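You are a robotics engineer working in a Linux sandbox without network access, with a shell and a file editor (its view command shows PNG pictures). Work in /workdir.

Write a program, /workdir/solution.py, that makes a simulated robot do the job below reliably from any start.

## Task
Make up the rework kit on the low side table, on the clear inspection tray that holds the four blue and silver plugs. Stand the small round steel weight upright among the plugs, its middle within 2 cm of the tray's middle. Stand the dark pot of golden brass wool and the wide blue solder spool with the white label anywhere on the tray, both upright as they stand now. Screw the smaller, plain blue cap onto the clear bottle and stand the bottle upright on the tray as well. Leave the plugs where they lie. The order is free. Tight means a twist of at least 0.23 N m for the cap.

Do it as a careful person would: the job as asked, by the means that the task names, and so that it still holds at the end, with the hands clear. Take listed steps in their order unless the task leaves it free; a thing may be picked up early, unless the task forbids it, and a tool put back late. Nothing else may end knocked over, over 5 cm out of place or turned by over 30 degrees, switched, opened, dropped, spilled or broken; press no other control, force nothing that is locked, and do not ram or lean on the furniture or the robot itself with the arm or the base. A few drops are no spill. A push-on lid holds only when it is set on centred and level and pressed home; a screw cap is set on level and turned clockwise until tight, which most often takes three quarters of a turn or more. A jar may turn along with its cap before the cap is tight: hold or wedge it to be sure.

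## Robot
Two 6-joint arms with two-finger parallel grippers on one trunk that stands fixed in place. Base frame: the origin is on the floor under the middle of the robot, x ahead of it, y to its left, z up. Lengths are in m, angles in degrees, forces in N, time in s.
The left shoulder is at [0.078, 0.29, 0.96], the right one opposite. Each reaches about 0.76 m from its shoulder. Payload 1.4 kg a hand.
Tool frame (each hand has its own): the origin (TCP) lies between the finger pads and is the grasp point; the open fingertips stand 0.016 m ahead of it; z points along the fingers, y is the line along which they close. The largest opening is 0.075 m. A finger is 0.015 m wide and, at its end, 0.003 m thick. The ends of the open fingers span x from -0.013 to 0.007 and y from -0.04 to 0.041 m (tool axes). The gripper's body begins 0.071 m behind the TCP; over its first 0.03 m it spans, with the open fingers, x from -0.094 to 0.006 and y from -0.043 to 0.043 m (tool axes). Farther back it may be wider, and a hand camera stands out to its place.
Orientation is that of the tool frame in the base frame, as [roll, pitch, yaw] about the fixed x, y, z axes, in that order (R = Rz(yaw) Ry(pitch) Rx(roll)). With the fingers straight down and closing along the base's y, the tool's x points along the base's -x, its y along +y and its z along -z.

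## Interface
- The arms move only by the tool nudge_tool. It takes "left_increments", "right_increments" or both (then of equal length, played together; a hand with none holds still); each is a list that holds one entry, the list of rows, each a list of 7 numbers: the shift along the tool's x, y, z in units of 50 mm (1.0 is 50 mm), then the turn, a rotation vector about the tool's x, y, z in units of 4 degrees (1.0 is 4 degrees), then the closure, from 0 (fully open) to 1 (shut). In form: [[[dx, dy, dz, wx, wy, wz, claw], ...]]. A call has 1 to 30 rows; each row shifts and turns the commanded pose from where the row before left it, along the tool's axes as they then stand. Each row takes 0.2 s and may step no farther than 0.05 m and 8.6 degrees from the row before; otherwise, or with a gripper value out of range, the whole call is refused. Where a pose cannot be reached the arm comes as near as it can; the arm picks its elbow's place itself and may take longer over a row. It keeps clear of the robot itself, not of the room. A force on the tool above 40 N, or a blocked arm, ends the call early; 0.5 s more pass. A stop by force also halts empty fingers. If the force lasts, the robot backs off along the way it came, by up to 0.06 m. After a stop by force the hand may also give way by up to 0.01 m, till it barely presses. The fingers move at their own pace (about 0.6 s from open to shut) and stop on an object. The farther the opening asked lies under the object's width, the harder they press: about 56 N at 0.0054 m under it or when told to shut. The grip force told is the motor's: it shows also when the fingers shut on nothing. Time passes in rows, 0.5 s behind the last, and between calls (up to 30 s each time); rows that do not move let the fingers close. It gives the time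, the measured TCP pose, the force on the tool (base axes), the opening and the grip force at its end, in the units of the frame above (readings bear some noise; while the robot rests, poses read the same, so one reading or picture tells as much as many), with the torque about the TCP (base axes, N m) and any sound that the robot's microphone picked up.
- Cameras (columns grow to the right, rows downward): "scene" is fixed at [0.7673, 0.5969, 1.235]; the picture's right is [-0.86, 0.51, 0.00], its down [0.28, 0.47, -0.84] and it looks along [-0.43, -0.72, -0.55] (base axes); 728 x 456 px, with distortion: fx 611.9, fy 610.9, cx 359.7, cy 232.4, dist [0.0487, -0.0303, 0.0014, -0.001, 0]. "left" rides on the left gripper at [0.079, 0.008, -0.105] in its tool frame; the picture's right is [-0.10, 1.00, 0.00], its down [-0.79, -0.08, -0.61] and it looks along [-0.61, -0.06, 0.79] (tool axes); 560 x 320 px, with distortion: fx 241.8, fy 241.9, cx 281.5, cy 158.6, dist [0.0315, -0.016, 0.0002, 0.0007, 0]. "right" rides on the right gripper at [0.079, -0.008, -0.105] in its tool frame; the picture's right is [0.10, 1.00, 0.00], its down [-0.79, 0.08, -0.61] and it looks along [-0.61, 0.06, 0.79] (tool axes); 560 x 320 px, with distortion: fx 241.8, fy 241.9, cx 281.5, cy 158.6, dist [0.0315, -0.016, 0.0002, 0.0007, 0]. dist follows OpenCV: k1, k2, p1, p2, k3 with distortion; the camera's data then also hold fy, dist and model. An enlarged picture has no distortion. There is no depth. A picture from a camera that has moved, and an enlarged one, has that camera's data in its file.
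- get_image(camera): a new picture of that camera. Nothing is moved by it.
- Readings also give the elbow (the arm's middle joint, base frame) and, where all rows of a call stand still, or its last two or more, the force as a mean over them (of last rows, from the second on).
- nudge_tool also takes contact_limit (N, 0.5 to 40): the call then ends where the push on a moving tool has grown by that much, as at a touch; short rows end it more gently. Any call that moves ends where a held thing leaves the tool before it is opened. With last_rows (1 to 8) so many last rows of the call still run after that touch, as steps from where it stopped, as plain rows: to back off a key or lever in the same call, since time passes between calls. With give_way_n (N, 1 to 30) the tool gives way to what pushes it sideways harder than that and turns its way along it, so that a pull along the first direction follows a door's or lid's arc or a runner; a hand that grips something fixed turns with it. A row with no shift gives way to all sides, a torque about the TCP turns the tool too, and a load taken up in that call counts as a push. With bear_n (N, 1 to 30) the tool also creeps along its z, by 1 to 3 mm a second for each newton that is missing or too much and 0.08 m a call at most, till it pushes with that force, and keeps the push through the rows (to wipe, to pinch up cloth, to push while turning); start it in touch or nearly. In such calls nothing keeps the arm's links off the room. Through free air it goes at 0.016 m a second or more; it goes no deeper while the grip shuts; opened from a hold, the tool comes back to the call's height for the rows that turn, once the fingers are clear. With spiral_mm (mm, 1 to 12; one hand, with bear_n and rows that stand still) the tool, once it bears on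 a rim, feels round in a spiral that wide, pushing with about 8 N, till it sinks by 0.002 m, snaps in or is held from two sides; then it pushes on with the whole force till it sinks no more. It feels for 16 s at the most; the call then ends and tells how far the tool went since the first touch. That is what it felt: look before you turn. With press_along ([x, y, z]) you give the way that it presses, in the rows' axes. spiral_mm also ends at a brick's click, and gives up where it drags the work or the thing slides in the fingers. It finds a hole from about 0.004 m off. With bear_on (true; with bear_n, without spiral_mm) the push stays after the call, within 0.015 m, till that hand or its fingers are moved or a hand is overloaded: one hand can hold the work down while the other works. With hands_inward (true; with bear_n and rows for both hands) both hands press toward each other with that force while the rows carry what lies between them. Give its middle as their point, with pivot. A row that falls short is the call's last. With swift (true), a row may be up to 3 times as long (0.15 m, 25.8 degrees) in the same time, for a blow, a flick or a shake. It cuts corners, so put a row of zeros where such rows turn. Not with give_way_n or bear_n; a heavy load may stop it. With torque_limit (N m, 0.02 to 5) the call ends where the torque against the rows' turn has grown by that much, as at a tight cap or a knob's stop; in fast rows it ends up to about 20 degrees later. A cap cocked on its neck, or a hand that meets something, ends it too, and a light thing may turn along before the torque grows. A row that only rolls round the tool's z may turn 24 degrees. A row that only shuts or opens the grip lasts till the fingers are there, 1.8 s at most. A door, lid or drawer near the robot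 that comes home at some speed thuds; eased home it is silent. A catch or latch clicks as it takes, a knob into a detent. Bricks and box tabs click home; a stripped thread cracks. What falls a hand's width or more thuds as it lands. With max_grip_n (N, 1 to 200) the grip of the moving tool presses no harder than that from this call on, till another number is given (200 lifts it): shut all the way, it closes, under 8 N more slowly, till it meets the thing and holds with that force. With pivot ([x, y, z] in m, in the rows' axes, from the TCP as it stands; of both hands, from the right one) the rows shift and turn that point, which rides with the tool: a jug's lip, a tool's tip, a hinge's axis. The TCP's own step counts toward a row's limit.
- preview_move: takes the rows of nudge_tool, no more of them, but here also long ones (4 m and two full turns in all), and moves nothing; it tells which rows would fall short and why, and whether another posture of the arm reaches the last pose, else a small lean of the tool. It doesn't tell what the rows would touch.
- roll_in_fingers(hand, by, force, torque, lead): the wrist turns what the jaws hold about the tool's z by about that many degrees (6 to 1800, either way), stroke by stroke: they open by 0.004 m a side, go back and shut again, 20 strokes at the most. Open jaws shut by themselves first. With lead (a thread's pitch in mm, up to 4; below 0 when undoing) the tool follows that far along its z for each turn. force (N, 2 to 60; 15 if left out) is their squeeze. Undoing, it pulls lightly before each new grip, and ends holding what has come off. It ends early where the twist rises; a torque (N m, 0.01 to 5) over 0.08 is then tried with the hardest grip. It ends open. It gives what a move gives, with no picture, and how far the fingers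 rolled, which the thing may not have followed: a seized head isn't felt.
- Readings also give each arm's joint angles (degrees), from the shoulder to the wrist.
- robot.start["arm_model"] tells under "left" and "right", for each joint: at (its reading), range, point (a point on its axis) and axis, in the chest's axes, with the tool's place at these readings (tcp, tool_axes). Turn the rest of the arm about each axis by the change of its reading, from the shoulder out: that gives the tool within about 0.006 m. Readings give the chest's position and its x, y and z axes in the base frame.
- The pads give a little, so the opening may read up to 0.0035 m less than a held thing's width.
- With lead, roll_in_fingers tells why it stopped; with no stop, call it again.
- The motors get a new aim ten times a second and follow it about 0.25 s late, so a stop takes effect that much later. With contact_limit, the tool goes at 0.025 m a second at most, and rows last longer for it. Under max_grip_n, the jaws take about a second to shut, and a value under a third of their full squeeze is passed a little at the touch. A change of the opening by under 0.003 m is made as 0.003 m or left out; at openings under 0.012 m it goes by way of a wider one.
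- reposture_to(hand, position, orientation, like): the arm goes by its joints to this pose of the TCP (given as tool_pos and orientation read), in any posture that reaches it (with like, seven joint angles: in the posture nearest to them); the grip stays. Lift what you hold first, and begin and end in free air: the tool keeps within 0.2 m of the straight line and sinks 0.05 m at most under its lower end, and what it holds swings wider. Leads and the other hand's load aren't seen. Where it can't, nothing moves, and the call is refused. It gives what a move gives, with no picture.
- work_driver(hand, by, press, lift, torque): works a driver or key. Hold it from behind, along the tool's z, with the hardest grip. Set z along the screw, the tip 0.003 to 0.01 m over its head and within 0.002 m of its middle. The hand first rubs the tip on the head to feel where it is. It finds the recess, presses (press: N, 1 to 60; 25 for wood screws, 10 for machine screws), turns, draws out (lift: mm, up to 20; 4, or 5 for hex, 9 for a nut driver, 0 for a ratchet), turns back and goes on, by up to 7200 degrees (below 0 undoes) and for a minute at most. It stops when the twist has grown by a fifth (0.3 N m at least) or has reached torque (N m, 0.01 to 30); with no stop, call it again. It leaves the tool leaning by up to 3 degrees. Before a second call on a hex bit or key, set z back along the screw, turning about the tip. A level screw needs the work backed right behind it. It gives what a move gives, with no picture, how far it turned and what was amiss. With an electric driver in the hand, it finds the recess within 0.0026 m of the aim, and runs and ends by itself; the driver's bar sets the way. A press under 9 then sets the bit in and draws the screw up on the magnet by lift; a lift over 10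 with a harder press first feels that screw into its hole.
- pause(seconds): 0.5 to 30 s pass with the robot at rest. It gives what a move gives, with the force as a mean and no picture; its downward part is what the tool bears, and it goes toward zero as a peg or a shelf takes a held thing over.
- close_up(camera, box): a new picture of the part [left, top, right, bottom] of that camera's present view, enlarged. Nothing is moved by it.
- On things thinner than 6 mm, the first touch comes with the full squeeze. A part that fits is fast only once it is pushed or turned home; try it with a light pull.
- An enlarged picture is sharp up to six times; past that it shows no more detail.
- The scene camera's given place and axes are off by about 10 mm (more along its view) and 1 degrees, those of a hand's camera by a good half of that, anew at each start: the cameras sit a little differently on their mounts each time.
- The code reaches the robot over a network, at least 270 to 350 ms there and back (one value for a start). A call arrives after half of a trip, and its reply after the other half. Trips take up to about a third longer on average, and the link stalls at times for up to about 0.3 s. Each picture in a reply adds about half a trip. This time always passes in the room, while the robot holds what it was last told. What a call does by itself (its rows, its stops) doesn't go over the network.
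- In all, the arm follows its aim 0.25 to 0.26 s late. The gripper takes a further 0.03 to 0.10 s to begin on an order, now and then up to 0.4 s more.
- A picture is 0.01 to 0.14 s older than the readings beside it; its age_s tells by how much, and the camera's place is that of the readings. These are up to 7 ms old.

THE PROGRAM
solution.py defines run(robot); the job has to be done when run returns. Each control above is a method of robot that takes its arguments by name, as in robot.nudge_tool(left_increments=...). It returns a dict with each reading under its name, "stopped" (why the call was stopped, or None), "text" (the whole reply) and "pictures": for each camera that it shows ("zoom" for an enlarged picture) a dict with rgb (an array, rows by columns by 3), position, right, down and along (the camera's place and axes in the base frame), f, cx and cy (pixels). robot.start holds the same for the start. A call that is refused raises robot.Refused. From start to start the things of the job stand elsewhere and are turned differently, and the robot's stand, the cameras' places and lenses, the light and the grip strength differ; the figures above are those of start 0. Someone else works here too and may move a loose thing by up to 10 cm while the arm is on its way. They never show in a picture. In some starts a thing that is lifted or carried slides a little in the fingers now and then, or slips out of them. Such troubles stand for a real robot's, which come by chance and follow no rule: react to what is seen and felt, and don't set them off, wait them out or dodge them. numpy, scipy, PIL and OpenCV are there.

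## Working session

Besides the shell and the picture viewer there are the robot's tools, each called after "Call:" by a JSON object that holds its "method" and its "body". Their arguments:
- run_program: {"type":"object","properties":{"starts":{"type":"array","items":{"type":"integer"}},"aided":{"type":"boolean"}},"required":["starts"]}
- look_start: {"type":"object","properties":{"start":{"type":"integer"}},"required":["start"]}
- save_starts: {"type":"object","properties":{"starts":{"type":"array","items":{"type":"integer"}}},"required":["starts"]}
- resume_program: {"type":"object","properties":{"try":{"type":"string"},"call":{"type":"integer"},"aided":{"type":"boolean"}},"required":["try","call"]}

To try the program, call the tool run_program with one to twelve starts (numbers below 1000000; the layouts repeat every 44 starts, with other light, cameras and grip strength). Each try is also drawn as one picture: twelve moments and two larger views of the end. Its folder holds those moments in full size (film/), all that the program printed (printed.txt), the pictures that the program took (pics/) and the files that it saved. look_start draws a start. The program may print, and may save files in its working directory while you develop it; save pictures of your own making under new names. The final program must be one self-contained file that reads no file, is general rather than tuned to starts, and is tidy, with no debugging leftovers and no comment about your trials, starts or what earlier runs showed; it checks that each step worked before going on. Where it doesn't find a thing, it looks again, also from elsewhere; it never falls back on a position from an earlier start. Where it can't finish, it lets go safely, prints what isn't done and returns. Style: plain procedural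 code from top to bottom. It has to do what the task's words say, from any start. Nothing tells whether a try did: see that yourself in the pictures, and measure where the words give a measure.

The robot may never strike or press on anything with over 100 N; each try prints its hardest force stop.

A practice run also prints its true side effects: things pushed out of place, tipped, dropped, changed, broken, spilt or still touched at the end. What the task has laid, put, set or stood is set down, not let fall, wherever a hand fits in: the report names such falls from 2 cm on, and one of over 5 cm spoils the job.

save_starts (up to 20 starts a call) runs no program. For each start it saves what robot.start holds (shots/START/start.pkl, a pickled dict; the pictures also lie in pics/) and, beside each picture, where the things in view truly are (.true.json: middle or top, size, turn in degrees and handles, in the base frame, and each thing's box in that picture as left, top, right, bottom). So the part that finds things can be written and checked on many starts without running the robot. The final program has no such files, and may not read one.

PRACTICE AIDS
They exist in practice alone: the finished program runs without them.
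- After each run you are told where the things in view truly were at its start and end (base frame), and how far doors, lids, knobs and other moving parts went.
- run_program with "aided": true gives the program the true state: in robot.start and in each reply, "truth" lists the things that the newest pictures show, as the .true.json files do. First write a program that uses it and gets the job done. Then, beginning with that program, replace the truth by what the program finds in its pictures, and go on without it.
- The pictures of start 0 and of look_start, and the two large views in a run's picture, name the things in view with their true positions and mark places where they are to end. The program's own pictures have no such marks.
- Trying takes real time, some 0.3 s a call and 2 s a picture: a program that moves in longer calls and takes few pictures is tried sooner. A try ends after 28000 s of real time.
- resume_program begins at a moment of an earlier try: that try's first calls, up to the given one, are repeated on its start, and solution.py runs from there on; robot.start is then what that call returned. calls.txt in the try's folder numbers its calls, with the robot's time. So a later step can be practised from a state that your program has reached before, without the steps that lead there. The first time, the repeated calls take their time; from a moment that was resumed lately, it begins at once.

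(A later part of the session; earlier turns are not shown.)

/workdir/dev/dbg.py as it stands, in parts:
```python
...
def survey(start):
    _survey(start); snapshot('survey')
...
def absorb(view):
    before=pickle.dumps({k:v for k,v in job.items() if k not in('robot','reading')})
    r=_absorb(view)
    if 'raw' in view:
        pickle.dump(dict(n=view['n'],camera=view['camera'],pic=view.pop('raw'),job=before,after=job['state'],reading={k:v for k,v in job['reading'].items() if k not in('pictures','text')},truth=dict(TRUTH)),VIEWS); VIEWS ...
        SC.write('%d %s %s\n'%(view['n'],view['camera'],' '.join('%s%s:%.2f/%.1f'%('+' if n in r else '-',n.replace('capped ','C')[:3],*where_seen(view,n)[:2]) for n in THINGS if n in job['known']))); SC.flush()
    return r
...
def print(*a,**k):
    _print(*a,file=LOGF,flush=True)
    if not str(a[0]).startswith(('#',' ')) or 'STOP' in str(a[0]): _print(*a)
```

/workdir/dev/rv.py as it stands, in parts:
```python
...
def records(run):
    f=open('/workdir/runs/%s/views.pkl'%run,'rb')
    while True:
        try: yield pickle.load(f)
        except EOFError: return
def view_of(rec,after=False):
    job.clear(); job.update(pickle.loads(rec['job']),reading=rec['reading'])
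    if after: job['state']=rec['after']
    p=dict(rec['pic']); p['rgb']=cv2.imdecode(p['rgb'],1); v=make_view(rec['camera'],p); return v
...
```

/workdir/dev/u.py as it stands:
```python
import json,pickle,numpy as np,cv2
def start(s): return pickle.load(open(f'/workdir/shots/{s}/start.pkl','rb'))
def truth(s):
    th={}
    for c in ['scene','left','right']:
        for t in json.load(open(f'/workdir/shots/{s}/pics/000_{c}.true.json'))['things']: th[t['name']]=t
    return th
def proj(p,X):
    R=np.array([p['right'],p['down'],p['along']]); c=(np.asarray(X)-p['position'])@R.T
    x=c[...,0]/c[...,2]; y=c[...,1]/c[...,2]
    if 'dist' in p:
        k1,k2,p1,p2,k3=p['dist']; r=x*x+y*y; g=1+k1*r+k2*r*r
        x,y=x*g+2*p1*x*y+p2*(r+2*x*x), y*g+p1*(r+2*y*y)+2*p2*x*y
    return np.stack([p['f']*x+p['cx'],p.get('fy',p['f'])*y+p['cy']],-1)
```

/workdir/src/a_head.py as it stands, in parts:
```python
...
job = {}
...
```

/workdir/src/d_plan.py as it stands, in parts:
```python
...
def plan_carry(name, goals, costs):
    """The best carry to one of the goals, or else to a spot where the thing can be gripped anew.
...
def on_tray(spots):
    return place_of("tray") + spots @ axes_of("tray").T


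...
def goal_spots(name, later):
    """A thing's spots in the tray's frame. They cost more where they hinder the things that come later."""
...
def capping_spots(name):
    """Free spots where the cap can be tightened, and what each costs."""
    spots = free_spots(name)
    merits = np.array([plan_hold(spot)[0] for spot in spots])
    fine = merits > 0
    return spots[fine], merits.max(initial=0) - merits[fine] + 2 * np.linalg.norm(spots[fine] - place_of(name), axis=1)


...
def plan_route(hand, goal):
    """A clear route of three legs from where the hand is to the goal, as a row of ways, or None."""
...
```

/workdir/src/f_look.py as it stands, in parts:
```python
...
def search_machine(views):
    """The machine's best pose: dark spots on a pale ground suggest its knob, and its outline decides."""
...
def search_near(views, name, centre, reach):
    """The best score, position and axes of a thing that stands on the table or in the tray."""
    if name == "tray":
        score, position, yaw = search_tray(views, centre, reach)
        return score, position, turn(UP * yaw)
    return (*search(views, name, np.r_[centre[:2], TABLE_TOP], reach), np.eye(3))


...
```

```bash
cd /workdir && cat src/g_act.py src/h_cap.py src/z_run.py dev/dbg.py dev/build.sh
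```

```text
# ----------------------------------------------------------------------------------------------
# Taking things up and setting them down
# ----------------------------------------------------------------------------------------------
def hover_over(hand, way, opening, ignore):
    """The way from which to come straight down to this one: as high over it as there is room."""
    ways = np.array([raised(way, lift) for lift in LIFTS])
    return ways[np.minimum(room(hand, ways, opening, ignore, in_transit=True), 1.3).argmax()]


def rise(hand, opening, ignore):
    return move(hand, [hover_over(hand, way_of(*true_pose(hand)), opening, ignore)], 0.012)


def come_over(hand, name, way, opening):
    """Brings the open hand over a way at a thing, and sees that the thing is still there."""
    grip(hand, opening)
    hover = hover_over(hand, way, opening, (name,))
    drawn_back = hover - np.r_[0.04 * np.sin(np.radians(way[4])) * level(np.radians(way[3])), 0, 0]
    has_room_there = room(hand, drawn_back, opening, in_transit=True) > 1.2
    if not ((has_room_there and travel(hand, drawn_back)) or travel(hand, hover)):
        return False
    seen, unchanged = review()
    return unchanged and any(name in seen[camera] for camera in (CAMERAS if name == "capped bottle" else [hand]))


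def come_down(hand, name, offset, opening):
    """Puts the open fingers around a thing. The offset is the way less the thing's foot."""
    def way():
        return offset + np.r_[place_of(name), 0, 0]

    clear = max(DRUMS[name][0][2] + 0.018 - offset[2], 0.02)
    lift = min(clear, hover_over(hand, way(), opening, (name,))[2] - way()[2])
    if move(hand, [raised(way(), lift + 0.006), raised(way(), lift)], 0.012):
        return False
    absorb(take(hand))
    settle(hand, raised(way(), lift - 0.002), 0.0015, 3)
    if move(hand, [raised(way(), 0.002)], 0.008):
        return False
    absorb(take(hand))
    settle(hand, way(), 0.002, 2)
    return np.linalg.norm(true_pose(hand)[0] - way()[:3]) < 0.006


def take_up(hand, name, way):
    """Grips a thing and lifts it. Tells whether the hand holds it."""
    offset, opening = way - np.r_[place_of(name), 0, 0], opening_for(name)
    if not come_over(hand, name, way, opening):
        return False
    if come_down(hand, name, offset, opening) and abs(grip(hand, 0) - GRIPS[name][1]) < 0.006:
        (position, axes), foot = true_pose(hand), place_of(name)
        job["held"][name] = hand
        put(name, foot + axes[:, 1] * ((position - foot) @ axes[:, 1]), np.eye(3), [0.002, 0.001, 0.002, 0.01, 0.02, 0.01])
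    else:
        grip(hand, opening)
        widen(name, [0.003, 0.003, 0, 0, 0, 0])
    rise(hand, opening, (name,))
    return name in job["held"]


def feet_on(anchor, spots):
    """Spots given in the frame of the tray or of the bottle, or else in the base frame."""
    return place_of(anchor) + spots @ axes_of(anchor).T if anchor else spots


def bring_over(hand, name, anchor, spots, costs):
    """Carries the held thing over one of the spots. Returns that spot, the lean and the skew."""
    for _ in range(3):
        for goal, lean, skew in plan_set_down(hand, name, feet_on(anchor, spots), costs):
            way = way_to_set(hand, name, feet_on(anchor, spots[goal]), lean, skew)
            if travel(hand, hover_over(hand, way, opening_for(name), ())):
                break
            if name not in job["held"]:
                return None
        else:
            return None
        widen(name, [0.003, 0.0005, 0.003, 0.005, 0.05, 0.005])
        _, unchanged = review()
        if job["lost"] or name not in job["held"]:
            return None
        if unchanged:
            return spots[goal], lean, skew
    return None


def way_to_set(hand, name, foot, lean, skew):
    return ways_to_set(hand, name, foot[None], np.array([lean]), np.array([skew]))[0, 0, 0]


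def let_go(hand, name, foot, spread):
    """Opens the fingers and lifts them off a thing that now stands at this foot."""
    del job["held"][name]
    put(name, foot, np.eye(3), spread)
    grip(hand, opening_for(name))
    rise(hand, opening_for(name), (name,))


def set_down(hand, name, anchor, spots, costs):
    """Stands the held thing on one of the spots. Tells whether it did."""
    choice = bring_over(hand, name, anchor, spots, costs)
    if choice is None:
        return False
    spot, lean, skew = choice

    def way(height):
        return way_to_set(hand, name, feet_on(anchor, spot) + height * UP, lean, skew)

    for attempt in range(3):
        for height in (0.027, 0.009)[attempt > 0:]:
            move(hand, [way(height)], 0.008)
            if name not in job["held"]:
                return False
            absorb(take(hand))
        above, lag = feel_down(hand, way(0), 0.004)
        trace("touch %.1f %.1f" % (above * 1e3, lag * 1e3), hand, name)
        if name not in job["held"]:
            return False
        if above < 0.005 or attempt == 2:
            break
        move(hand, [raised(way_of(*true_pose(hand)), lag + 0.012)], 0.008)
        widen(name, [0.003, 0.0005, 0.003, 0.005, 0.05, 0.005])
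        review()
    let_go(hand, name, np.r_[place_of(name)[:2], feet_on(anchor, spot)[2]], [0.003, 0.003, 0.001, 0.002, 0.002, 0.002])
    return True


def carry(name, anchor, spots, costs):
    """One carry of a thing to one of the spots, or to where it can be gripped anew on the way."""
    plan = plan_carry(name, feet_on(anchor, spots), costs) if len(spots) else None
    if plan is None:
        return False
    hand, way, midway = plan
    if not take_up(hand, name, way):
        job["failed grips"].setdefault(name, []).append((hand, way[4]))
        return False
    if midway is not None:
        return set_down(hand, name, None, midway[None], np.zeros(1))
    return seat_cap(hand) if anchor == "bottle" else set_down(hand, name, anchor, spots, costs)


# ----------------------------------------------------------------------------------------------
# Capping the bottle
# ----------------------------------------------------------------------------------------------
TIGHT_TWIST = 0.5


def seat_cap(hand):
    """Lowers the held cap over the bottle's neck and lets go of it there."""
    choice = bring_over(hand, "cap", "bottle", NECK_TOP * UP[None], np.zeros(1))
    if choice is None:
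        return False

    def way():
        return way_to_set(hand, "cap", feet_on("bottle", NECK_TOP * UP), 0.0, choice[2])

    move(hand, [raised(way(), 0.01)], 0.008)
    for attempt in range(14):
        if "cap" not in job["held"]:
            return False
        for view in take_all([feet_on("bottle", z * UP) for z in (0.1, 0.17)], 0.035):
            absorb(view)
        aside = np.sqrt(max(attempt - 1, 0)) * 0.001 * level(np.array(2.4 * attempt))
        above, lag = feel_down(hand, way() + np.r_[aside, 0, 0], 0.011)
        trace("peck %.1f %.1f" % (above * 1e3, lag * 1e3), hand, "cap")
        if "cap" not in job["held"]:
            return False
        if above < -0.007:
            let_go(hand, "cap", feet_on("bottle", CAP_SEAT * UP), [0.002, 0.002, 0.003, 0.02, 0.02, 0.002])
            return True
        move(hand, [raised(way_of(*true_pose(hand)), lag + 0.008)], 0.008)
        widen("bottle", [0.001, 0.001, 0, 0, 0, 0])
        widen("cap", [0.0007, 0.0002, 0.0007, 0.005, 0.02, 0.005])
    return False


def cap_is_seated():
    if not {"cap", "bottle"} <= set(standing()):
        return False
    return np.linalg.norm(place_of("cap") - feet_on("bottle", CAP_SEAT * UP)) < 0.007


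def turn_cap(capper, holder, first, last):
    """Turns the cap stroke by stroke till both wrists feel that it is tight. The ways are from the foot."""
    def twist():
        return (job["reading"][capper + "_moment"][2] - job["reading"][holder + "_moment"][2]) / 2

    is_stiff = False
    for _ in range(int(900 / (first[3] - last[3]))):
        start = first + np.r_[place_of("capped bottle"), 0, 0]
        settle(capper, start, 0.0015, 2)
        if abs(grip(capper, 0) - GRIPS["cap"][1]) > 0.005:
            return False
        idle, gone, stroke = twist(), 0.0, first[3] - last[3]
        for _ in range(30):
            # A stop on torque lets the wrist go slack, so the last part is turned in short steps without one.
            angles = gone + (np.array([2.0, 4.0]) if is_stiff else np.arange(stroke - gone, 0, -3)[::-1])
            stopped = move(capper, start - np.outer(angles, [0, 0, 0, 1, 0]), **({} if is_stiff else {"torque_limit": 0.3}))
            turned = (start[3] - way_of(*true_pose(capper))[3] + 180) % 360 - 180 - gone
            gone, job["turned"] = gone + turned, job["turned"] + turned
            print("   turned %.0f twist %.2f idle %.2f" % (job["turned"], twist(), idle), bool(stopped))
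            if min(twist(), twist() - idle) > TIGHT_TWIST:
                move(capper, [way_of(*true_pose(capper)) + [0, 0, 0, 4, 0]])
                return True
            is_stiff = bool(stopped) or twist() > 0.2 or (is_stiff and turned < 2)
            if gone > stroke - 3:
                break
        grip(capper, STROKE_OPENING)
        move(capper, start - np.outer(np.linspace(gone, 0, 6)[1:], [0, 0, 0, 1, 0]))
    return False


def tighten():
    """One hand holds the bottle's body while the other screws the cap down."""
    name = "capped bottle"
    _, capper, *ways = plan_hold(place_of(name))
    holder = other_hand(capper)
    hold, first, last = ways - np.r_[place_of(name), 0, 0]
    if not come_over(holder, name, ways[0], FULL_OPENING):
        return False
    if come_down(holder, name, hold, FULL_OPENING) and abs(grip(holder, 0) - 2 * DRUMS[name][0][0]) < 0.006:
        widen(name, [0.002, 0.002, 0, 0.01, 0.01, 0])
        if come_over(capper, name, first + np.r_[place_of(name), 0, 0], STROKE_OPENING):
            job["tight"] = come_down(capper, name, first, STROKE_OPENING) and turn_cap(capper, holder, first, last)
            grip(capper, STROKE_OPENING)
            rise(capper, STROKE_OPENING, (name,))
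        park(capper)
    grip(holder, FULL_OPENING)
    rise(holder, FULL_OPENING, (name,))
    put(name, place_of(name), np.eye(3), [0.004, 0.004, 0.0003, 0.002, 0.002, 0.002])
    return job["tight"]


def cap_bottle():
    """The next step toward a tight cap: make room for both hands, seat the cap, or tighten it."""
    bottle = "capped bottle" if "capped bottle" in job["known"] else "bottle"
    if plan_hold(place_of(bottle))[0] > 0:
        return tighten() if bottle == "capped bottle" else carry("cap", "bottle", CAP_SEAT * UP[None], np.zeros(1))
    if bottle == "bottle" or job["turned"] > 120:
        return carry(bottle, None, *capping_spots(bottle))
    put("bottle", place_of(bottle), np.eye(3), [0.002] * 6)
    put("cap", place_of(bottle) + CAP_SEAT * UP, np.eye(3), [0.002] * 6)
    job["known"].remove(bottle)
    spots = free_spots("cap")
    return carry("cap", None, spots, np.zeros(len(spots)))


# ----------------------------------------------------------------------------------------------
# The job
# ----------------------------------------------------------------------------------------------
KIT = ("weight", "pot", "spool", "capped bottle")


def is_placed(name):
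    if not {name, "tray"} <= set(standing()):
        return False
    offset = abs((place_of(name) - place_of("tray")) @ axes_of("tray"))[:2]
    return np.linalg.norm(offset) < 0.016 if name == "weight" else (offset < TRAY_HALF - DRUMS[name][0][0]).all()


def steps_left():
    steps = [name for name in KIT[:3] if not is_placed(name)]
    return steps + (["cap"] if not job["tight"] else [] if is_placed("capped bottle") else ["capped bottle"])


def free_hands():
    """Sets down on the table whatever a hand still holds, and draws both hands back."""
    for name, hand in list(job["held"].items()):
        spots = free_spots(name)
        if len(spots):
            set_down(hand, name, None, spots, 3 * np.linalg.norm(spots - place_of(name), axis=1))
    for hand in sorted(HANDS, key=lambda side: -true_pose(side)[0][0]):
        if not load_of(hand):
            park(hand)
            if job["claw"][hand] > 0:
                grip(hand, FULL_OPENING)


def take_stock():
    """Brings the estimate of where everything stands up to date."""
    review()
    find_lost()
    if cap_is_seated():
        put("capped bottle", place_of("bottle"), np.eye(3), [0.002, 0.002, 0.0003, 0.002, 0.002, 0.002])
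        job["known"] -= {"cap", "bottle"}


def do_step(step):
    if step == "cap":
        return cap_bottle()
    later = [name for name in KIT if name != step and not is_placed(name)]
    return carry(step, "tray", *goal_spots(step, later))


def run(robot):
    job.clear()
    job.update({"failed grips": {}, "table points": []}, robot=robot, reading=robot.start, tight=False, turned=0.0,
               lean={hand: np.zeros(6) for hand in HANDS}, claw=dict.fromkeys(HANDS, 0.0), random=np.random.default_rng(0))
    reset_estimate()
    survey(robot.start)
    failures = dict.fromkeys((*KIT, "cap"), 0)
    for _ in range(30):
        steps = [step for step in steps_left() if failures[step] < 6]
        if not steps or job["lost"] or job["held"]:
            break
        step = min(steps, key=lambda step: failures[step] // 2 + 2 * (step == "capped bottle"))
        failures[step] += not do_step(step)
        free_hands()
        take_stock()
    print("Not done:", steps_left())


# ---- development only ----
import pickle, time
np.set_printoptions(linewidth=200, suppress=True, precision=1)
NM={'test weight':'weight','brass wool pot':'pot','solder spool':'spool','brine bottle':'bottle','cap':'cap','parts tray':'tray','inspection machine take-up spool':'reel'}
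LOG=[]; TRUTH={}
class Spy:
    def __init__(self, robot):
        self.robot=robot; self.start=robot.start; self.Refused=robot.Refused; self.n=0; self.note(robot.start)
    def note(self, r):
        for t in r.get('truth') or []:
            if t['name'] in NM: TRUTH[NM[t['name']]]=dict(t,n=self.n)
    def __getattr__(self, name):
        def f(**k):
            r=getattr(self.robot,name)(**k); self.n+=1; self.note(r)
            if name=='close_up': self.pic=r['pictures']['zoom']
            if r.get('stopped') and 'torque grew' not in r['stopped']: print('#%d STOP'%self.n,r['stopped'])
            if name!='close_up' and ('heard' in r['text'] or 'sound' in r['text']): print('#%d'%self.n,[l for l in r['text'].split('\n') if 'heard' in l or 'sound' in l])
            return r
        return f
def foot(name):
    t=TRUTH[name]; return np.array(t['centre'][:2]+[t['centre'][2]-t['size'][2]/2])
def errs():
    return ' '.join('%s%s'%(n[:3],((place_of(n)-foot(n.split()[-1]))*1e3).round().astype(int)) for n in THINGS if n in job['known'] and n.split()[-1] in TRUTH)
def tell(*names):
    for n in names:
        t=TRUTH[n]; print('   true',n,t['centre'],'yaw',t.get('yaw'),'tilt',t.get('tilt'),'age',job['robot'].n-t['n'])
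def state(hand,tag=''):
    r=job['reading']; p,R=true_pose(hand)
    print('#%d'%job['robot'].n,tag,hand,'tcp',p*1e3,'F',r[hand+'_contact_force'],'M',r[hand+'_moment'],'w',r[hand+'_grip_width'],r[hand+'_grasp_force'])
def trace(tag,hand,name):
    ref='bottle' if name=='cap' else 'tray'
    print('#%d'%job['robot'].n,tag,name,'est',(place_of(name)-place_of(ref))*1e3, 'true',(foot(name.split()[-1])-foot(ref))*1e3 if TRUTH else '','F',job['reading'][hand+'_contact_force'])
def keep(view,names=None,tag=''):
    return
    im=np.clip(view['colour'],0,255).astype(np.uint8); im[view['covered']>0]//=2
    rows,pixels,normals,scale,depth,slopes,owner=predict(view,names or list(job['known']))
    for q in pixels: cv2.circle(im,np.round(q).astype(int).tolist(),1,(255,0,0),-1)
    cv2.imwrite('k%03d_%s%s.jpg'%(job['robot'].n,view['camera'],tag),im[:,:,::-1])
def traced(name,show=None):
    f=globals()[name]
    def g(*a,**k):
        n=job['robot'].n; t=time.process_time(); r=f(*a,**k)
        print('#%d-%d %s(%s) -> %s %.0fs %s'%(n,job['robot'].n,name,' '.join(str(x) if isinstance(x,str) else str(x*[1e3,1e3,1e3,1,1]//1) for x in a if isinstance(x,str) or getattr(x,'shape',0)==(5,)),show(r) if show else r,time.process_time()-t,errs() if name in('review','survey') else ''))
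        return r
    globals()[name]=g
traced('review',lambda r:'%s %s'%(r[1],' '.join(c[0]+':'+''.join(sorted(n[0] if n!='capped bottle' else 'B' for n in s)) for c,s in r[0].items())))
for _n in('survey','take_up','set_down','come_down','seat_cap','travel','do_step','tighten'): traced(_n)
traced('search_machine',lambda r:'%.2f %s %.1f'%(r[0],(r[1]+turn(UP*r[2])@REEL)*1e3,np.degrees(r[2])))
def begin(robot):
    job.clear(); job.update({'failed grips':{},'table points':[]},tight=False,turned=0.0,robot=Spy(robot),reading=robot.start,lean={h:np.zeros(6) for h in HANDS},claw={h:0.0 for h in HANDS},random=np.random.default_rng(0)); reset_estimate()
def snapshot(tag):
    pickle.dump({k:v for k,v in job.items() if k not in('robot','reading')},open(tag+'.pkl','wb'))
_run=run
def run(robot):
    try: _run(Spy(robot))
    finally: snapshot('end')
_survey=survey
def survey(start):
    _survey(start); snapshot('survey')
_ts=take_stock
def take_stock():
    _ts(); pickle.dump({k:v for k,v in job.items() if k not in('robot','reading')},open('s%d.pkl'%job['robot'].n,'wb'))
_take=take
def take(*a,**k):
    v=_take(*a,**k); v['n']=job['robot'].n; p=dict(job['robot'].pic); p['rgb']=cv2.imencode('.jpg',p['rgb'],[cv2.IMWRITE_JPEG_QUALITY,95])[1]; v['raw']=p; return v
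_absorb=absorb
VIEWS=open('views.pkl','wb'); SC=open('scores.txt','w')
def absorb(view):
    before=pickle.dumps({k:v for k,v in job.items() if k not in('robot','reading')})
    r=_absorb(view)
    if 'raw' in view:
        pickle.dump(dict(n=view['n'],camera=view['camera'],pic=view.pop('raw'),job=before,after=job['state'],reading={k:v for k,v in job['reading'].items() if k not in('pictures','text')},truth=dict(TRUTH)),VIEWS); VIEWS.flush()
        SC.write('%d %s %s\n'%(view['n'],view['camera'],' '.join('%s%s:%.2f/%.1f'%('+' if n in r else '-',n.replace('capped ','C')[:3],*where_seen(view,n)[:2]) for n in THINGS if n in job['known']))); SC.flush()
    return r
_print=print; LOGF=open('log.txt','w')
def print(*a,**k):
    _print(*a,file=LOGF,flush=True)
    if not str(a[0]).startswith(('#',' ')) or 'STOP' in str(a[0]): _print(*a)
#!/bin/bash
cd /workdir; cat src/[a-z]_*.py dev/dbg.py "$@" > solution.py
if [ -n "$SNAP" ]; then python - <<P >> solution.py
import base64,zlib
print('def restore(robot):\n    import base64,zlib\n    begin(robot); job.update(pickle.loads(zlib.decompress(base64.b64decode(%r))))'%base64.b64encode(zlib.compress(open('$SNAP','rb').read())))
P
fi
python -c "import ast;ast.parse(open('solution.py').read())"; wc -l solution.py
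```

```bash
cd /workdir && for s in 1 3 4 15 20 37; do echo == $s; ls runs/023_start$s; cat runs/023_start$s/log.txt; tail -3 runs/023_start$s/calls.txt; tail -5 runs/023_start$s/printed.txt; done
```

```text
== 1
calls.txt
film
film.png
log.txt
pics
printed.txt
scores.txt
solution.py
views.pkl
#4-4 search_machine() -> 0.84 [ 731.    81.5 1175. ] -90.3 8s 
#4-5 travel(left [224. 343. 910. -50.  28.]) -> True 0s 
#5-6 travel(right [ 224. -257.  910.   44.   28.]) -> True 0s 
7 25.2 s close_up
8 25.9 s close_up
9 26.3 s close_up
== 3
calls.txt
film
film.png
log.txt
pics
printed.txt
scores.txt
solution.py
survey.pkl
views.pkl
#4-4 search_machine() -> 0.81 [ 411.3  330.2 1175. ] -0.2 8s 
#4-5 travel(left [224. 343. 910. -41.  28.]) -> True 0s 
#5-6 travel(right [ 224. -344.  910.   53.   28.]) -> True 0s 
#0-9 survey() -> None 60s cap[-13  -8   0] spo[-11 -12   0] pot[-9 -7  1] wei[-12  -4   0] bot[-14 -12   0] tra[ -5 -11   0]
8 27.4 s close_up
9 27.9 s close_up
10 29.5 s nudge_tool
== 4
calls.txt
film
film.png
log.txt
pics
printed.txt
scores.txt
solution.py
views.pkl
#4-4 search_machine() -> 0.45 [ 495.6  315.8 1175. ] -36.6 8s 
#8-8 search_machine() -> 0.38 [ 330.5 -103.5 1175. ] 24.4 47s 
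10 27.1 s nudge_tool
11 27.6 s close_up
12 29.5 s close_up
== 15
calls.txt
film
film.png
log.txt
pics
printed.txt
scores.txt
solution.py
views.pkl
#4-4 search_machine() -> 0.68 [ 673.3  123.8 1175. ] -90.6 40s 
2 7.0 s nudge_tool
3 7.3 s close_up
4 7.9 s close_up
== 20
calls.txt
film
film.png
log.txt
pics
printed.txt
scores.txt
solution.py
views.pkl
#4-4 search_machine() -> 0.52 [ 854.9    1.5 1175. ] -131.5 43s 
#8-8 search_machine() -> 0.71 [ 518.2  146.7 1175. ] -43.9 16s 
#8-9 travel(left [224. 343. 910. -54.  28.]) -> True 1s 
#9-10 travel(right [ 224. -344.  910.   37.   28.]) -> True 0s 
11 54.2 s close_up
12 55.1 s close_up
13 55.9 s close_up
== 37
calls.txt
film
film.png
log.txt
pics
printed.txt
scores.txt
solution.py
views.pkl
#4-4 search_machine() -> 0.75 [ 787.5  126.9 1175. ] -90.1 9s 
2 4.5 s nudge_tool
3 5.2 s close_up
4 6.7 s close_up
```

```bash
cd /workdir && cat runs/023_start6/log.txt | cut -c1-220; cat dev/load.py dev/pl.py dev/rv.py
```

```text
#4-4 search_machine() -> 0.82 [ 460.9   12.8 1175. ] -45.5 41s 
#4-5 travel(left [224. 343. 910. -53.  28.]) -> True 1s 
#5-6 travel(right [ 224. -344.  910.   41.   28.]) -> True 1s 
#0-9 survey() -> None 57s cap[-9  6  0] spo[-12   7   0] pot[-11   5   1] wei[-11   6   0] bot[-9  7  0] tra[-14   7   0]
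#10-11 travel(left [317. -34. 737. -53.  46.]) -> True 1s 
The weight has moved.
#11-14 review() -> False s:bcpst l:bcps r:bcpst 2s cap[-9  6  0] spo[-11   6   0] pot[-10   5   1] wei[-9  4  0] bot[-9  7  0] tra[-13   6  -1]
#9-14 take_up(left weight [335. -57. 682. -53.  46.]) -> False 3s 
#9-14 do_step(weight) -> False 3s 
#14-15 travel(left [224. 343. 910. -64.  28.]) -> True 0s 
#16-19 review() -> True s:bcpstw l:bcpstw r:bcpstw 1s cap[-9  6  0] spo[-12   7   0] pot[-11   5   1] wei[-10   5   0] bot[-9  7  0] tra[-14   7  -1]
#20-22 travel(left [ 289. -128.  737.  -62.   40.]) -> True 1s 
#22-25 review() -> True s:bcpstw l:cpsw r:bcpstw 1s cap[-9  6  0] spo[-12   7   0] pot[-11   5   1] wei[-10   5   0] bot[-9  7  0] tra[-14   7  -1]
#25-31 come_down(left weight [  0.   0.  23. -62.  40.]) -> True 1s 
#19-33 take_up(left weight [ 301. -151.  682.  -62.   40.]) -> True 2s 
#33-34 travel(left [621.  31. 747. -50.  40.]) -> True 0s 
#34-37 review() -> True s:bcpst l:bstw r:bcpst 1s cap[-9  6  0] spo[-11   6   0] pot[-10   5   1] wei[-8  1 -4] bot[-9  7  0] tra[-13   6  -1]
#45 touch -1.8 6.8 weight est [ 2.7 -0.4  8.2] true [-3.  5. 11.] F [-6.0, 2.2, 1.2]
#33-47 set_down(left weight tray) -> True 2s 
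#19-47 do_step(weight) -> True 5s 
#47-49 travel(left [224. 343. 910. -57.  28.]) -> True 0s 
#50-53 review() -> True s:bcpstw l:bcpstw r:bcpst 1s cap[-9  5  0] spo[-11   6   0] pot[-10   4   1] wei[-11   4  -1] bot[-9  6  0] tra[-12   6  -1]
#54-55 travel(left [425. -42. 738. -44.  30.]) -> True 1s 
#55-58 review() -> True s:bcpstw l:cpstw r:bcpst 1s cap[-9  5  0] spo[-11   6   0] pot[-10   4   1] wei[-12   4  -1] bot[-9  6  0] tra[-12   6  -1]
#58-66 come_down(left pot [  0.   0.  23. -44.  30.]) -> True 1s 
#53-68 take_up(left pot [439. -55. 683. -44.  30.]) -> True 2s 
#68-69 travel(left [518.  62. 742. -28.  30.]) -> True 0s 
#69-72 review() -> True s:bcpstw l:bcpst r:bcpst 1s cap[-9  5  0] spo[-11   6   0] pot[-10   4   1] wei[-12   5   0] bot[-9  6  0] tra[-12   6  -1]
#82 touch 0.1 8.1 pot est [-103.5   30.6    4.5] true [-105.    33.     4.5] F [-3.7, 1.4, 3.5]
#68-84 set_down(left pot tray) -> True 2s 
#53-84 do_step(pot) -> True 7s 
#84-85 travel(left [224. 343. 910. -56.  28.]) -> True 1s 
#85-88 review() -> True s:bcpstw l:bcpstw r:bcpst 1s cap[-9  5  0] spo[-11   6   0] pot[-12   5   0] wei[-12   5  -1] bot[-9  6  0] tra[-12   6  -1]
#89-91 travel(left [498. -92. 747. -15.  51.]) -> True 1s 
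#91-94 review() -> True s:bcpstw l:bcstw r:bcpst 1s cap[-9  5  0] spo[-11   6   0] pot[-12   5   0] wei[-12   5   0] bot[-9  6  0] tra[-12   6  -1]
#94-101 come_down(left spool [  0.   0.  32. -15.  51.]) -> True 1s 
#88-103 take_up(left spool [ 528. -100.  692.  -15.   51.]) -> True 3s 
#103-104 travel(left [587. 137. 748. -18.  50.]) -> True 1s 
#104-107 review() -> True s:bcpstw l:stw r:bcpst 1s cap[-9  5  0] spo[-13   3   0] pot[-12   5   0] wei[-12   5  -1] bot[-9  6  0] tra[-12   6  -1]
#117 touch 0.7 8.9 spool est [-25.8 102.3   4.9] true [-27. 106.   5.] F [-0.3, -0.4, -0.3]
#103-119 set_down(left spool tray) -> True 3s 
#88-119 do_step(spool) -> True 7s 
#119-120 travel(left [224. 343. 910. -54.  28.]) -> True 0s 
#120-123 review() -> True s:bcpstw l:bcpstw r:bcpst 1s cap[-9  5  0] spo[-13   4   0] pot[-12   5   0] wei[-13   5  -1] bot[-9  6  0] tra[-13   6  -1]
#124-125 travel(right [ 414. -164.  736.   21.   46.]) -> True 1s 
#125-128 review() -> True s:bcpstw l:bcpstw r:bcst 1s cap[-9  5  0] spo[-13   4   0] pot[-12   5   0] wei[-13   5  -1] bot[-9  6  0] tra[-13   5  -1]
#128-132 come_down(right cap [ 0.  0. 21. 21. 46.]) -> True 0s 
#123-134 take_up(right cap [ 441. -153.  681.   21.   46.]) -> True 2s 
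#134-135 travel(right [ 508. -282.  875.    2.   46.]) -> True 1s 
#135-138 review() -> True s:bcpstw l:bcpstw r:bctw 1s cap[-9  6 -1] spo[-13   4   0] pot[-12   5   0] wei[-13   5  -1] bot[-9  6  0] tra[-13   6  -1]
#151 peck -14.2 0.0 cap est [  0.1   0.5 121.8] true [  0.   0. 122.] F [1.9, -0.7, 1.7]
#134-153 seat_cap(right) -> True 2s 
#123-153 do_step(cap) -> True 4s 
#153-154 travel(right [ 224. -344.  910.   38.   28.]) -> True 1s 
#155-158 review() -> True s:bcpstw l:bcpstw r:bpst 1s cap[-10   6  -1] spo[-13   4   0] pot[-12   5   0] wei[-13   5  -1] bot[-9  7  0] tra[-13   6  -1]
#159-161 travel(left [ 489. -243.  798.  -65.   80.]) -> True 1s 
#161-164 review() -> True s:pstw l: r:Bpst 1s spo[-13   4   0] pot[-12   5   0] wei[-13   5  -1] cap[-6  8  0] tra[-13   5  -1]
#164-172 come_down(left capped bottle [ -2.   3.  82. -65.  80.]) -> True 1s 
#174-175 travel(right [ 511. -282.  854.  -58.    0.]) -> True 1s 
#175-178 review() -> True s:pstw l: r:B 2s spo[-13   4   0] pot[-12   5   0] wei[-13   5  -1] cap[-8  7  0] tra[-13   5  -1]
#178-187 come_down(right capped bottle [  0.   0. 139. -58.   0.]) -> True 1s 
   turned 39 twist 0.06 idle -0.04 False
   turned 79 twist 0.07 idle -0.03 False
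   turned 118 twist 0.06 idle -0.03 False
   turned 158 twist 0.06 idle -0.06 False
   turned 197 twist 0.05 idle -0.04 False
   turned 236 twist 0.15 idle -0.01 False
   turned 275 twist 0.13 idle -0.02 False
   turned 315 twist 0.10 idle -0.05 False
   turned 354 twist 0.03 idle 0.03 False
   turned 393 twist 0.13 idle -0.03 False
   turned 427 twist -0.19 idle -0.01 True
   turned 427 twist 0.30 idle -0.01 False
   turned 430 twist 0.52 idle -0.01 False
#249-251 travel(right [ 224. -344.  910.   38.   28.]) -> True 1s 
#158-253 tighten() -> True 7s 
#158-253 do_step(cap) -> True 7s 
#253-255 travel(left [224. 343. 910. -51.  28.]) -> True 1s 
#256-259 review() -> True s:pstw l:Bpstw r:Bpst 1s spo[-13   4   0] pot[-12   4   0] wei[-13   4  -1] cap[-8  7  0] tra[-13   5  -1]
#260-262 travel(left [ 490. -252.  849.  -53.   72.]) -> True 1s 
#262-265 review() -> True s:pstw l:B r:Bpst 1s spo[-13   4   0] pot[-12   5   0] wei[-13   5  -1] cap[-8  6  0] tra[-13   5  -1]
#265-272 come_down(left capped bottle [  0.   0. 134. -53.  72.]) -> True 1s 
#259-274 take_up(left capped bottle [ 514. -282.  794.  -53.   72.]) -> True 2s 
#274-276 travel(left [729.  -3. 856. -33.  72.]) -> True 1s 
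#276-279 review() -> True s:Bpst l: r:Bpstw 1s spo[-13   4   0] pot[-12   4   0] wei[-13   4  -1] cap[-16   3  -3] tra[-13   5  -1]
#287 touch -1.1 8.0 capped bottle est [113.6 -32.9   2.3] true [112. -34.   5.] F [-12.2, 4.2, 1.5]
#274-289 set_down(left capped bottle tray) -> True 2s 
#259-289 do_step(capped bottle) -> True 5s 
#289-291 travel(left [224. 343. 910. -35.  28.]) -> True 1s 
#292-295 review() -> True s:Bpstw l:Bpst r:Bpstw 1s spo[-13   4   0] pot[-12   4   0] wei[-13   5  -1] cap[-14   6  -3] tra[-13   5  -1]
Not done: []
import glob,types,sys,pickle,json,numpy as np,cv2,time
np.set_printoptions(linewidth=200,suppress=True,precision=2)
src=''.join(open(f).read() for f in sorted(glob.glob('/workdir/src/[a-y]_*.py')))
open('/tmp/all.py','w').write(src)
exec(compile(src,'/tmp/all.py','exec'))
from u import start,truth
NM={'test weight':'weight','brass wool pot':'pot','solder spool':'spool','brine bottle':'bottle','cap':'cap','parts tray':'tray'}
def tw(tr):
    tr=tr.values() if isinstance(tr,dict) else tr
    return {NM[t['name']]:(np.array(t['centre'][:2]+[t['foot_top_z'][0]]),t['yaw']) for t in tr if t['name'] in NM}
def fresh(reading):
    job.clear(); job.update(reading=reading,lost=set(),barred={}); job['failed grips']={}; job['random']=np.random.default_rng(0); reset_estimate()
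def draw(view,names,k=1):
    im=np.clip(view['colour'],0,255).astype(np.uint8); im[view['covered']>0]//=2; im[view['covered']>0,0]+=30
    im=cv2.resize(im,None,fx=k,fy=k,interpolation=cv2.INTER_CUBIC)
    if not names: return im
    rows,pixels,normals,scale,depth,slopes,owner=predict(view,names)
    if not len(rows): return im
    off,ok=edge_offsets(view,rows,pixels,normals,scale,2)
    for q,o,g in zip(pixels,off,ok): cv2.circle(im,np.round((q+.5)*k-.5).astype(int).tolist(),1,(0,255,0) if abs(o)<1.2 and g else (255,0,0),-1)
    return im
def sheet(ims,cols,path='/tmp/a.png',k=1):
    h=max(i.shape[0] for i in ims); w=max(i.shape[1] for i in ims); W=np.zeros((h*((len(ims)+cols-1)//cols),w*cols,3),np.uint8)
    for j,i in enumerate(ims): W[j//cols*h:j//cols*h+i.shape[0],j%cols*w:j%cols*w+i.shape[1]]=i
    cv2.imwrite(path,cv2.resize(W,None,fx=k,fy=k,interpolation=cv2.INTER_AREA)[:,:,::-1])
from load import *
D={d['s']:d['M'] for d in pickle.load(open('/workdir/dev/m1.pkl','rb'))}
REELS={1:(735,85),2:(735,85),14:(735,85),15:(685,130),17:(685,235),19:(635,85),20:(534,144),21:(635,80),25:(785,135),27:(785,135),29:(735,80),31:(735,80),32:(735,190),33:(635,85),37:(790,335),43:(785,135),4:(635,30),9:(635,30),23:(537,85),28:(537,85),30:(635,30)}
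def setup(s):
    d=start(s); T=tw(truth(s)); fresh({k:v for k,v in d.items() if k!='pictures'})
    for n,(p,yaw) in T.items(): put(n,p,turn(UP*np.radians(yaw)) if n=='tray' else np.eye(3))
    job['table points']=[T[n][0] for n in T]
    R=turn(UP*(np.radians(T['cap'][1])+np.pi)); reel=D[s][0] if D[s] else np.r_[REELS[s],0]/1e3
    job['machine']=(reel-R@(REEL*[1,1,0]),R); return T
def why(hand,way,opening,ignore=()):
    p,R=pose_of(way[None]); a=posture(hand,p,R)[0][0]
    j=(np.minimum(a-JOINT_RANGES[0],JOINT_RANGES[1]-a)/JOINT_MARGINS); best=(j.min(),'J%d'%(j.argmin()+1))
    c,r=arm_spheres(hand,p,R,opening); c=c[0]
    for i,(middle,frame,half,margin,rnd) in enumerate(obstacles(ignore)):
        over=abs((c-middle)@frame)
        over=(np.column_stack([np.hypot(over[:,0],over[:,1]),over[:,2]])-half[1:]) if rnd else over-half
        g=np.linalg.norm(np.maximum(over,0),axis=1)+np.minimum(over.max(1),0)-r
        if g.min()/margin<best[0]: best=(g.min()/margin,'o%d/s%d'%(i,g.argmin()-len(r)))
    return '%.1f:%s'%best
from load import *
def records(run):
    f=open('/workdir/runs/%s/views.pkl'%run,'rb')
    while True:
        try: yield pickle.load(f)
        except EOFError: return
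def view_of(rec,after=False):
    job.clear(); job.update(pickle.loads(rec['job']),reading=rec['reading'])
    if after: job['state']=rec['after']
    p=dict(rec['pic']); p['rgb']=cv2.imdecode(p['rgb'],1); v=make_view(rec['camera'],p); return v
if __name__=='__main__':
    ims=[]; want=list(map(int,sys.argv[2:]))
    for rec in records(sys.argv[1]):
        if rec['n'] in want:
            v=view_of(rec,True); cover_robot(v); im=draw(v,[n for n in THINGS if n in job['known']]); im=cv2.resize(im,(560,320)); cv2.putText(im,'%d %s'%(rec['n'],rec['camera']),(5,20),0,.6,(255,255,0),2); ims.append(im)
    sheet(ims,2)
```

```bash
cd /workdir/dev && export OMP_NUM_THREADS=1 OPENBLAS_NUM_THREADS=1 && cat > mem.py <<'E'
import resource,tracemalloc
def rss(t): print(t,resource.getrusage(resource.RUSAGE_SELF).ru_maxrss//1024,'MB', 'traced peak',tracemalloc.get_traced_memory()[1]>>20, 'cur', tracemalloc.get_traced_memory()[0]>>20, '%.1fs'%(time.process_time()-T[0])); tracemalloc.reset_peak(); T[0]=time.process_time()
import time; T=[0]
from rv import *
tracemalloc.start(); rss('import')
recs=list(records('023_start6'))[:6]; rss('recs')
views=[]
for r in recs[:5]:
    v=view_of(r); absorb(v); views.append(v); print(v['colour'].shape, len(v['fields'])); rss('absorb')
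search_machine(views); rss('machine'); print([len(v['fields']) for v in views])
job.update(pickle.load(open('/workdir/runs/023_start6/survey.pkl','rb')))
search_near(views,'tray',np.array([.55,0,.66]),.3); rss('tray')
search_near(views,'bottle',np.array([.55,0,.66]),.36); rss('bottle'); print([len(v['fields']) for v in views])
g=goal_spots('pot',['spool','capped bottle']); rss('goal')
plan_carry('pot',on_tray(g[0]),g[1]); rss('carry')
capping_spots('bottle'); rss('capping')
plan_route('left',np.array([.4,0,.75,-50,40])); rss('route')
E
python mem.py; ps aux --sort=-rss | head -5
```

```text
import 77 MB traced peak 0 cur 0 0.5s
recs 96 MB traced peak 14 cur 0 0.0s
(318, 560, 3) 1
absorb 142 MB traced peak 38 cur 12 0.3s
(318, 560, 3) 1
absorb 154 MB traced peak 50 cur 23 0.3s
(453, 728, 3) 1
absorb 198 MB traced peak 82 cur 44 0.2s
(318, 560, 3) 1
absorb 198 MB traced peak 82 cur 55 0.3s
(318, 560, 3) 1
absorb 198 MB traced peak 93 cur 66 0.3s
machine 441 MB traced peak 302 cur 265 20.0s
[7, 7, 6, 5, 5]
tray 486 MB traced peak 343 cur 318 10.1s
bottle 509 MB traced peak 369 cur 330 5.7s
[7, 8, 9, 6, 7]
goal 509 MB traced peak 337 cur 330 2.8s
carry 509 MB traced peak 354 cur 330 0.6s
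capping 509 MB traced peak 332 cur 330 3.2s
route 700 MB traced peak 551 cur 330 0.5s
USER       PID %CPU %MEM    VSZ   RSS TTY      STAT START   TIME COMMAND
root         1  0.3  0.3  65484 13544 ?        S<Ll 16:19   0:56 /process_api --firecracker-init --addr 0.0.0.0:2024 --max-ws-buffer-size 32768 --block-local-connections --log-vsock-port 5002 --control-vsock-port 5001 --listen-vsock-port 2024 --tcp-readiness-only --auth-required
agent    27562  0.0  0.1   7112  4228 ?        R    20:17   0:00 ps aux --sort=-rss
agent      446  0.0  0.0   6076  3596 ?        Ss   16:19   0:00 bash /dev/fd/3
```

```bash
cd /workdir && cut -c1-150 runs/023_start16/log.txt | grep -v "review() -> True"; cat runs/023_start16/calls.txt | wc -l
```

```text
#4-4 search_machine() -> 0.77 [ 586.9   32.  1175. ] -90.0 8s 
#4-5 travel(left [224. 343. 910. -51.  28.]) -> True 1s 
#5-6 travel(right [ 224. -257.  910.   35.   28.]) -> True 1s 
#0-9 survey() -> None 57s cap[-3  2  0] spo[-3  3  0] pot[-3  2  0] wei[-4  2  0] bot[-2  4  0] tra[-5  4  0]
#9-9 do_step(weight) -> False 0s 
#9-10 travel(right [ 230. -300.  910.   34.   28.]) -> True 0s 
#13-13 do_step(weight) -> False 0s 
#13-14 travel(right [ 230. -300.  910.   34.   28.]) -> True 0s 
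#18-19 travel(left [395.  34. 737. -39.  40.]) -> True 1s 
#22-28 come_down(left pot [  0.   0.  23. -39.  40.]) -> True 0s 
#30 STOP stopped in row 5 (left hand): the held thing left the tool; the commanded pose is now the measured one
The pot has slipped out of the left hand.
#17-30 take_up(left pot [415.  18. 682. -39.  40.]) -> False 2s 
#17-30 do_step(pot) -> False 4s 
#30-31 travel(left [224. 343. 910. -55.  28.]) -> True 1s 
#32-33 travel(right [ 230. -300.  910.   34.   28.]) -> True 1s 
#40-41 travel(left [387.  40. 737. -39.  40.]) -> True 1s 
#44-51 come_down(left pot [  0.   0.  23. -39.  40.]) -> True 0s 
#39-53 take_up(left pot [407.  24. 682. -39.  40.]) -> True 2s 
#53-54 travel(left [608.  19. 742. -59.  40.]) -> True 1s 
#67 touch 0.7 8.3 pot est [-48.   96.8   4.6] true [-50.   99.    4.5] F [-7.4, 2.7, 3.3]
#53-69 set_down(left pot tray) -> True 2s 
#39-69 do_step(pot) -> True 6s 
#69-71 travel(left [224. 343. 910. -55.  28.]) -> True 0s 
#75-76 travel(right [476. -90. 747.  39.  56.]) -> True 1s 
#79-85 come_down(right spool [ 0.  0. 32. 39. 56.]) -> True 1s 
#74-87 take_up(right spool [502. -69. 692.  39.  56.]) -> True 2s 
#88 STOP stopped in row 16 (right hand): the held thing left the tool; the commanded pose is now the measured one
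The spool has slipped out of the right hand.
#87-88 travel(right [ 609. -176.  725.  -52.   56.]) -> False 1s 
#87-88 set_down(right spool tray) -> False 1s 
#74-88 do_step(spool) -> False 4s 
#88-89 travel(right [ 230. -300.  910.   34.   28.]) -> True 1s 
#96-97 travel(right [452. -94. 796.  -6.  30.]) -> True 0s 
#98-99 travel(right [ 230. -300.  910.   34.   28.]) -> True 0s 
#99-100 travel(left [479. -28. 796. -39.  30.]) -> True 1s 
#101-102 travel(left [224. 343. 910. -56.  28.]) -> True 1s 
#102-103 travel(right [ 423. -172.  832.  -18.   30.]) -> True 1s 
#104-105 travel(right [ 230. -300.  910.   34.   28.]) -> True 1s 
#105-107 travel(left [563. -10. 759. -32.  45.]) -> True 1s 
#108-110 travel(left [224. 343. 910. -56.  28.]) -> True 1s 
#110-111 travel(right [479. -17. 765.  20.  30.]) -> True 1s 
#112-113 travel(right [ 230. -300.  910.   34.   28.]) -> True 1s 
#113-115 travel(left [421. -86. 784. -47.  15.]) -> True 1s 
Not done: ['weight', 'spool', 'cap']
116
```

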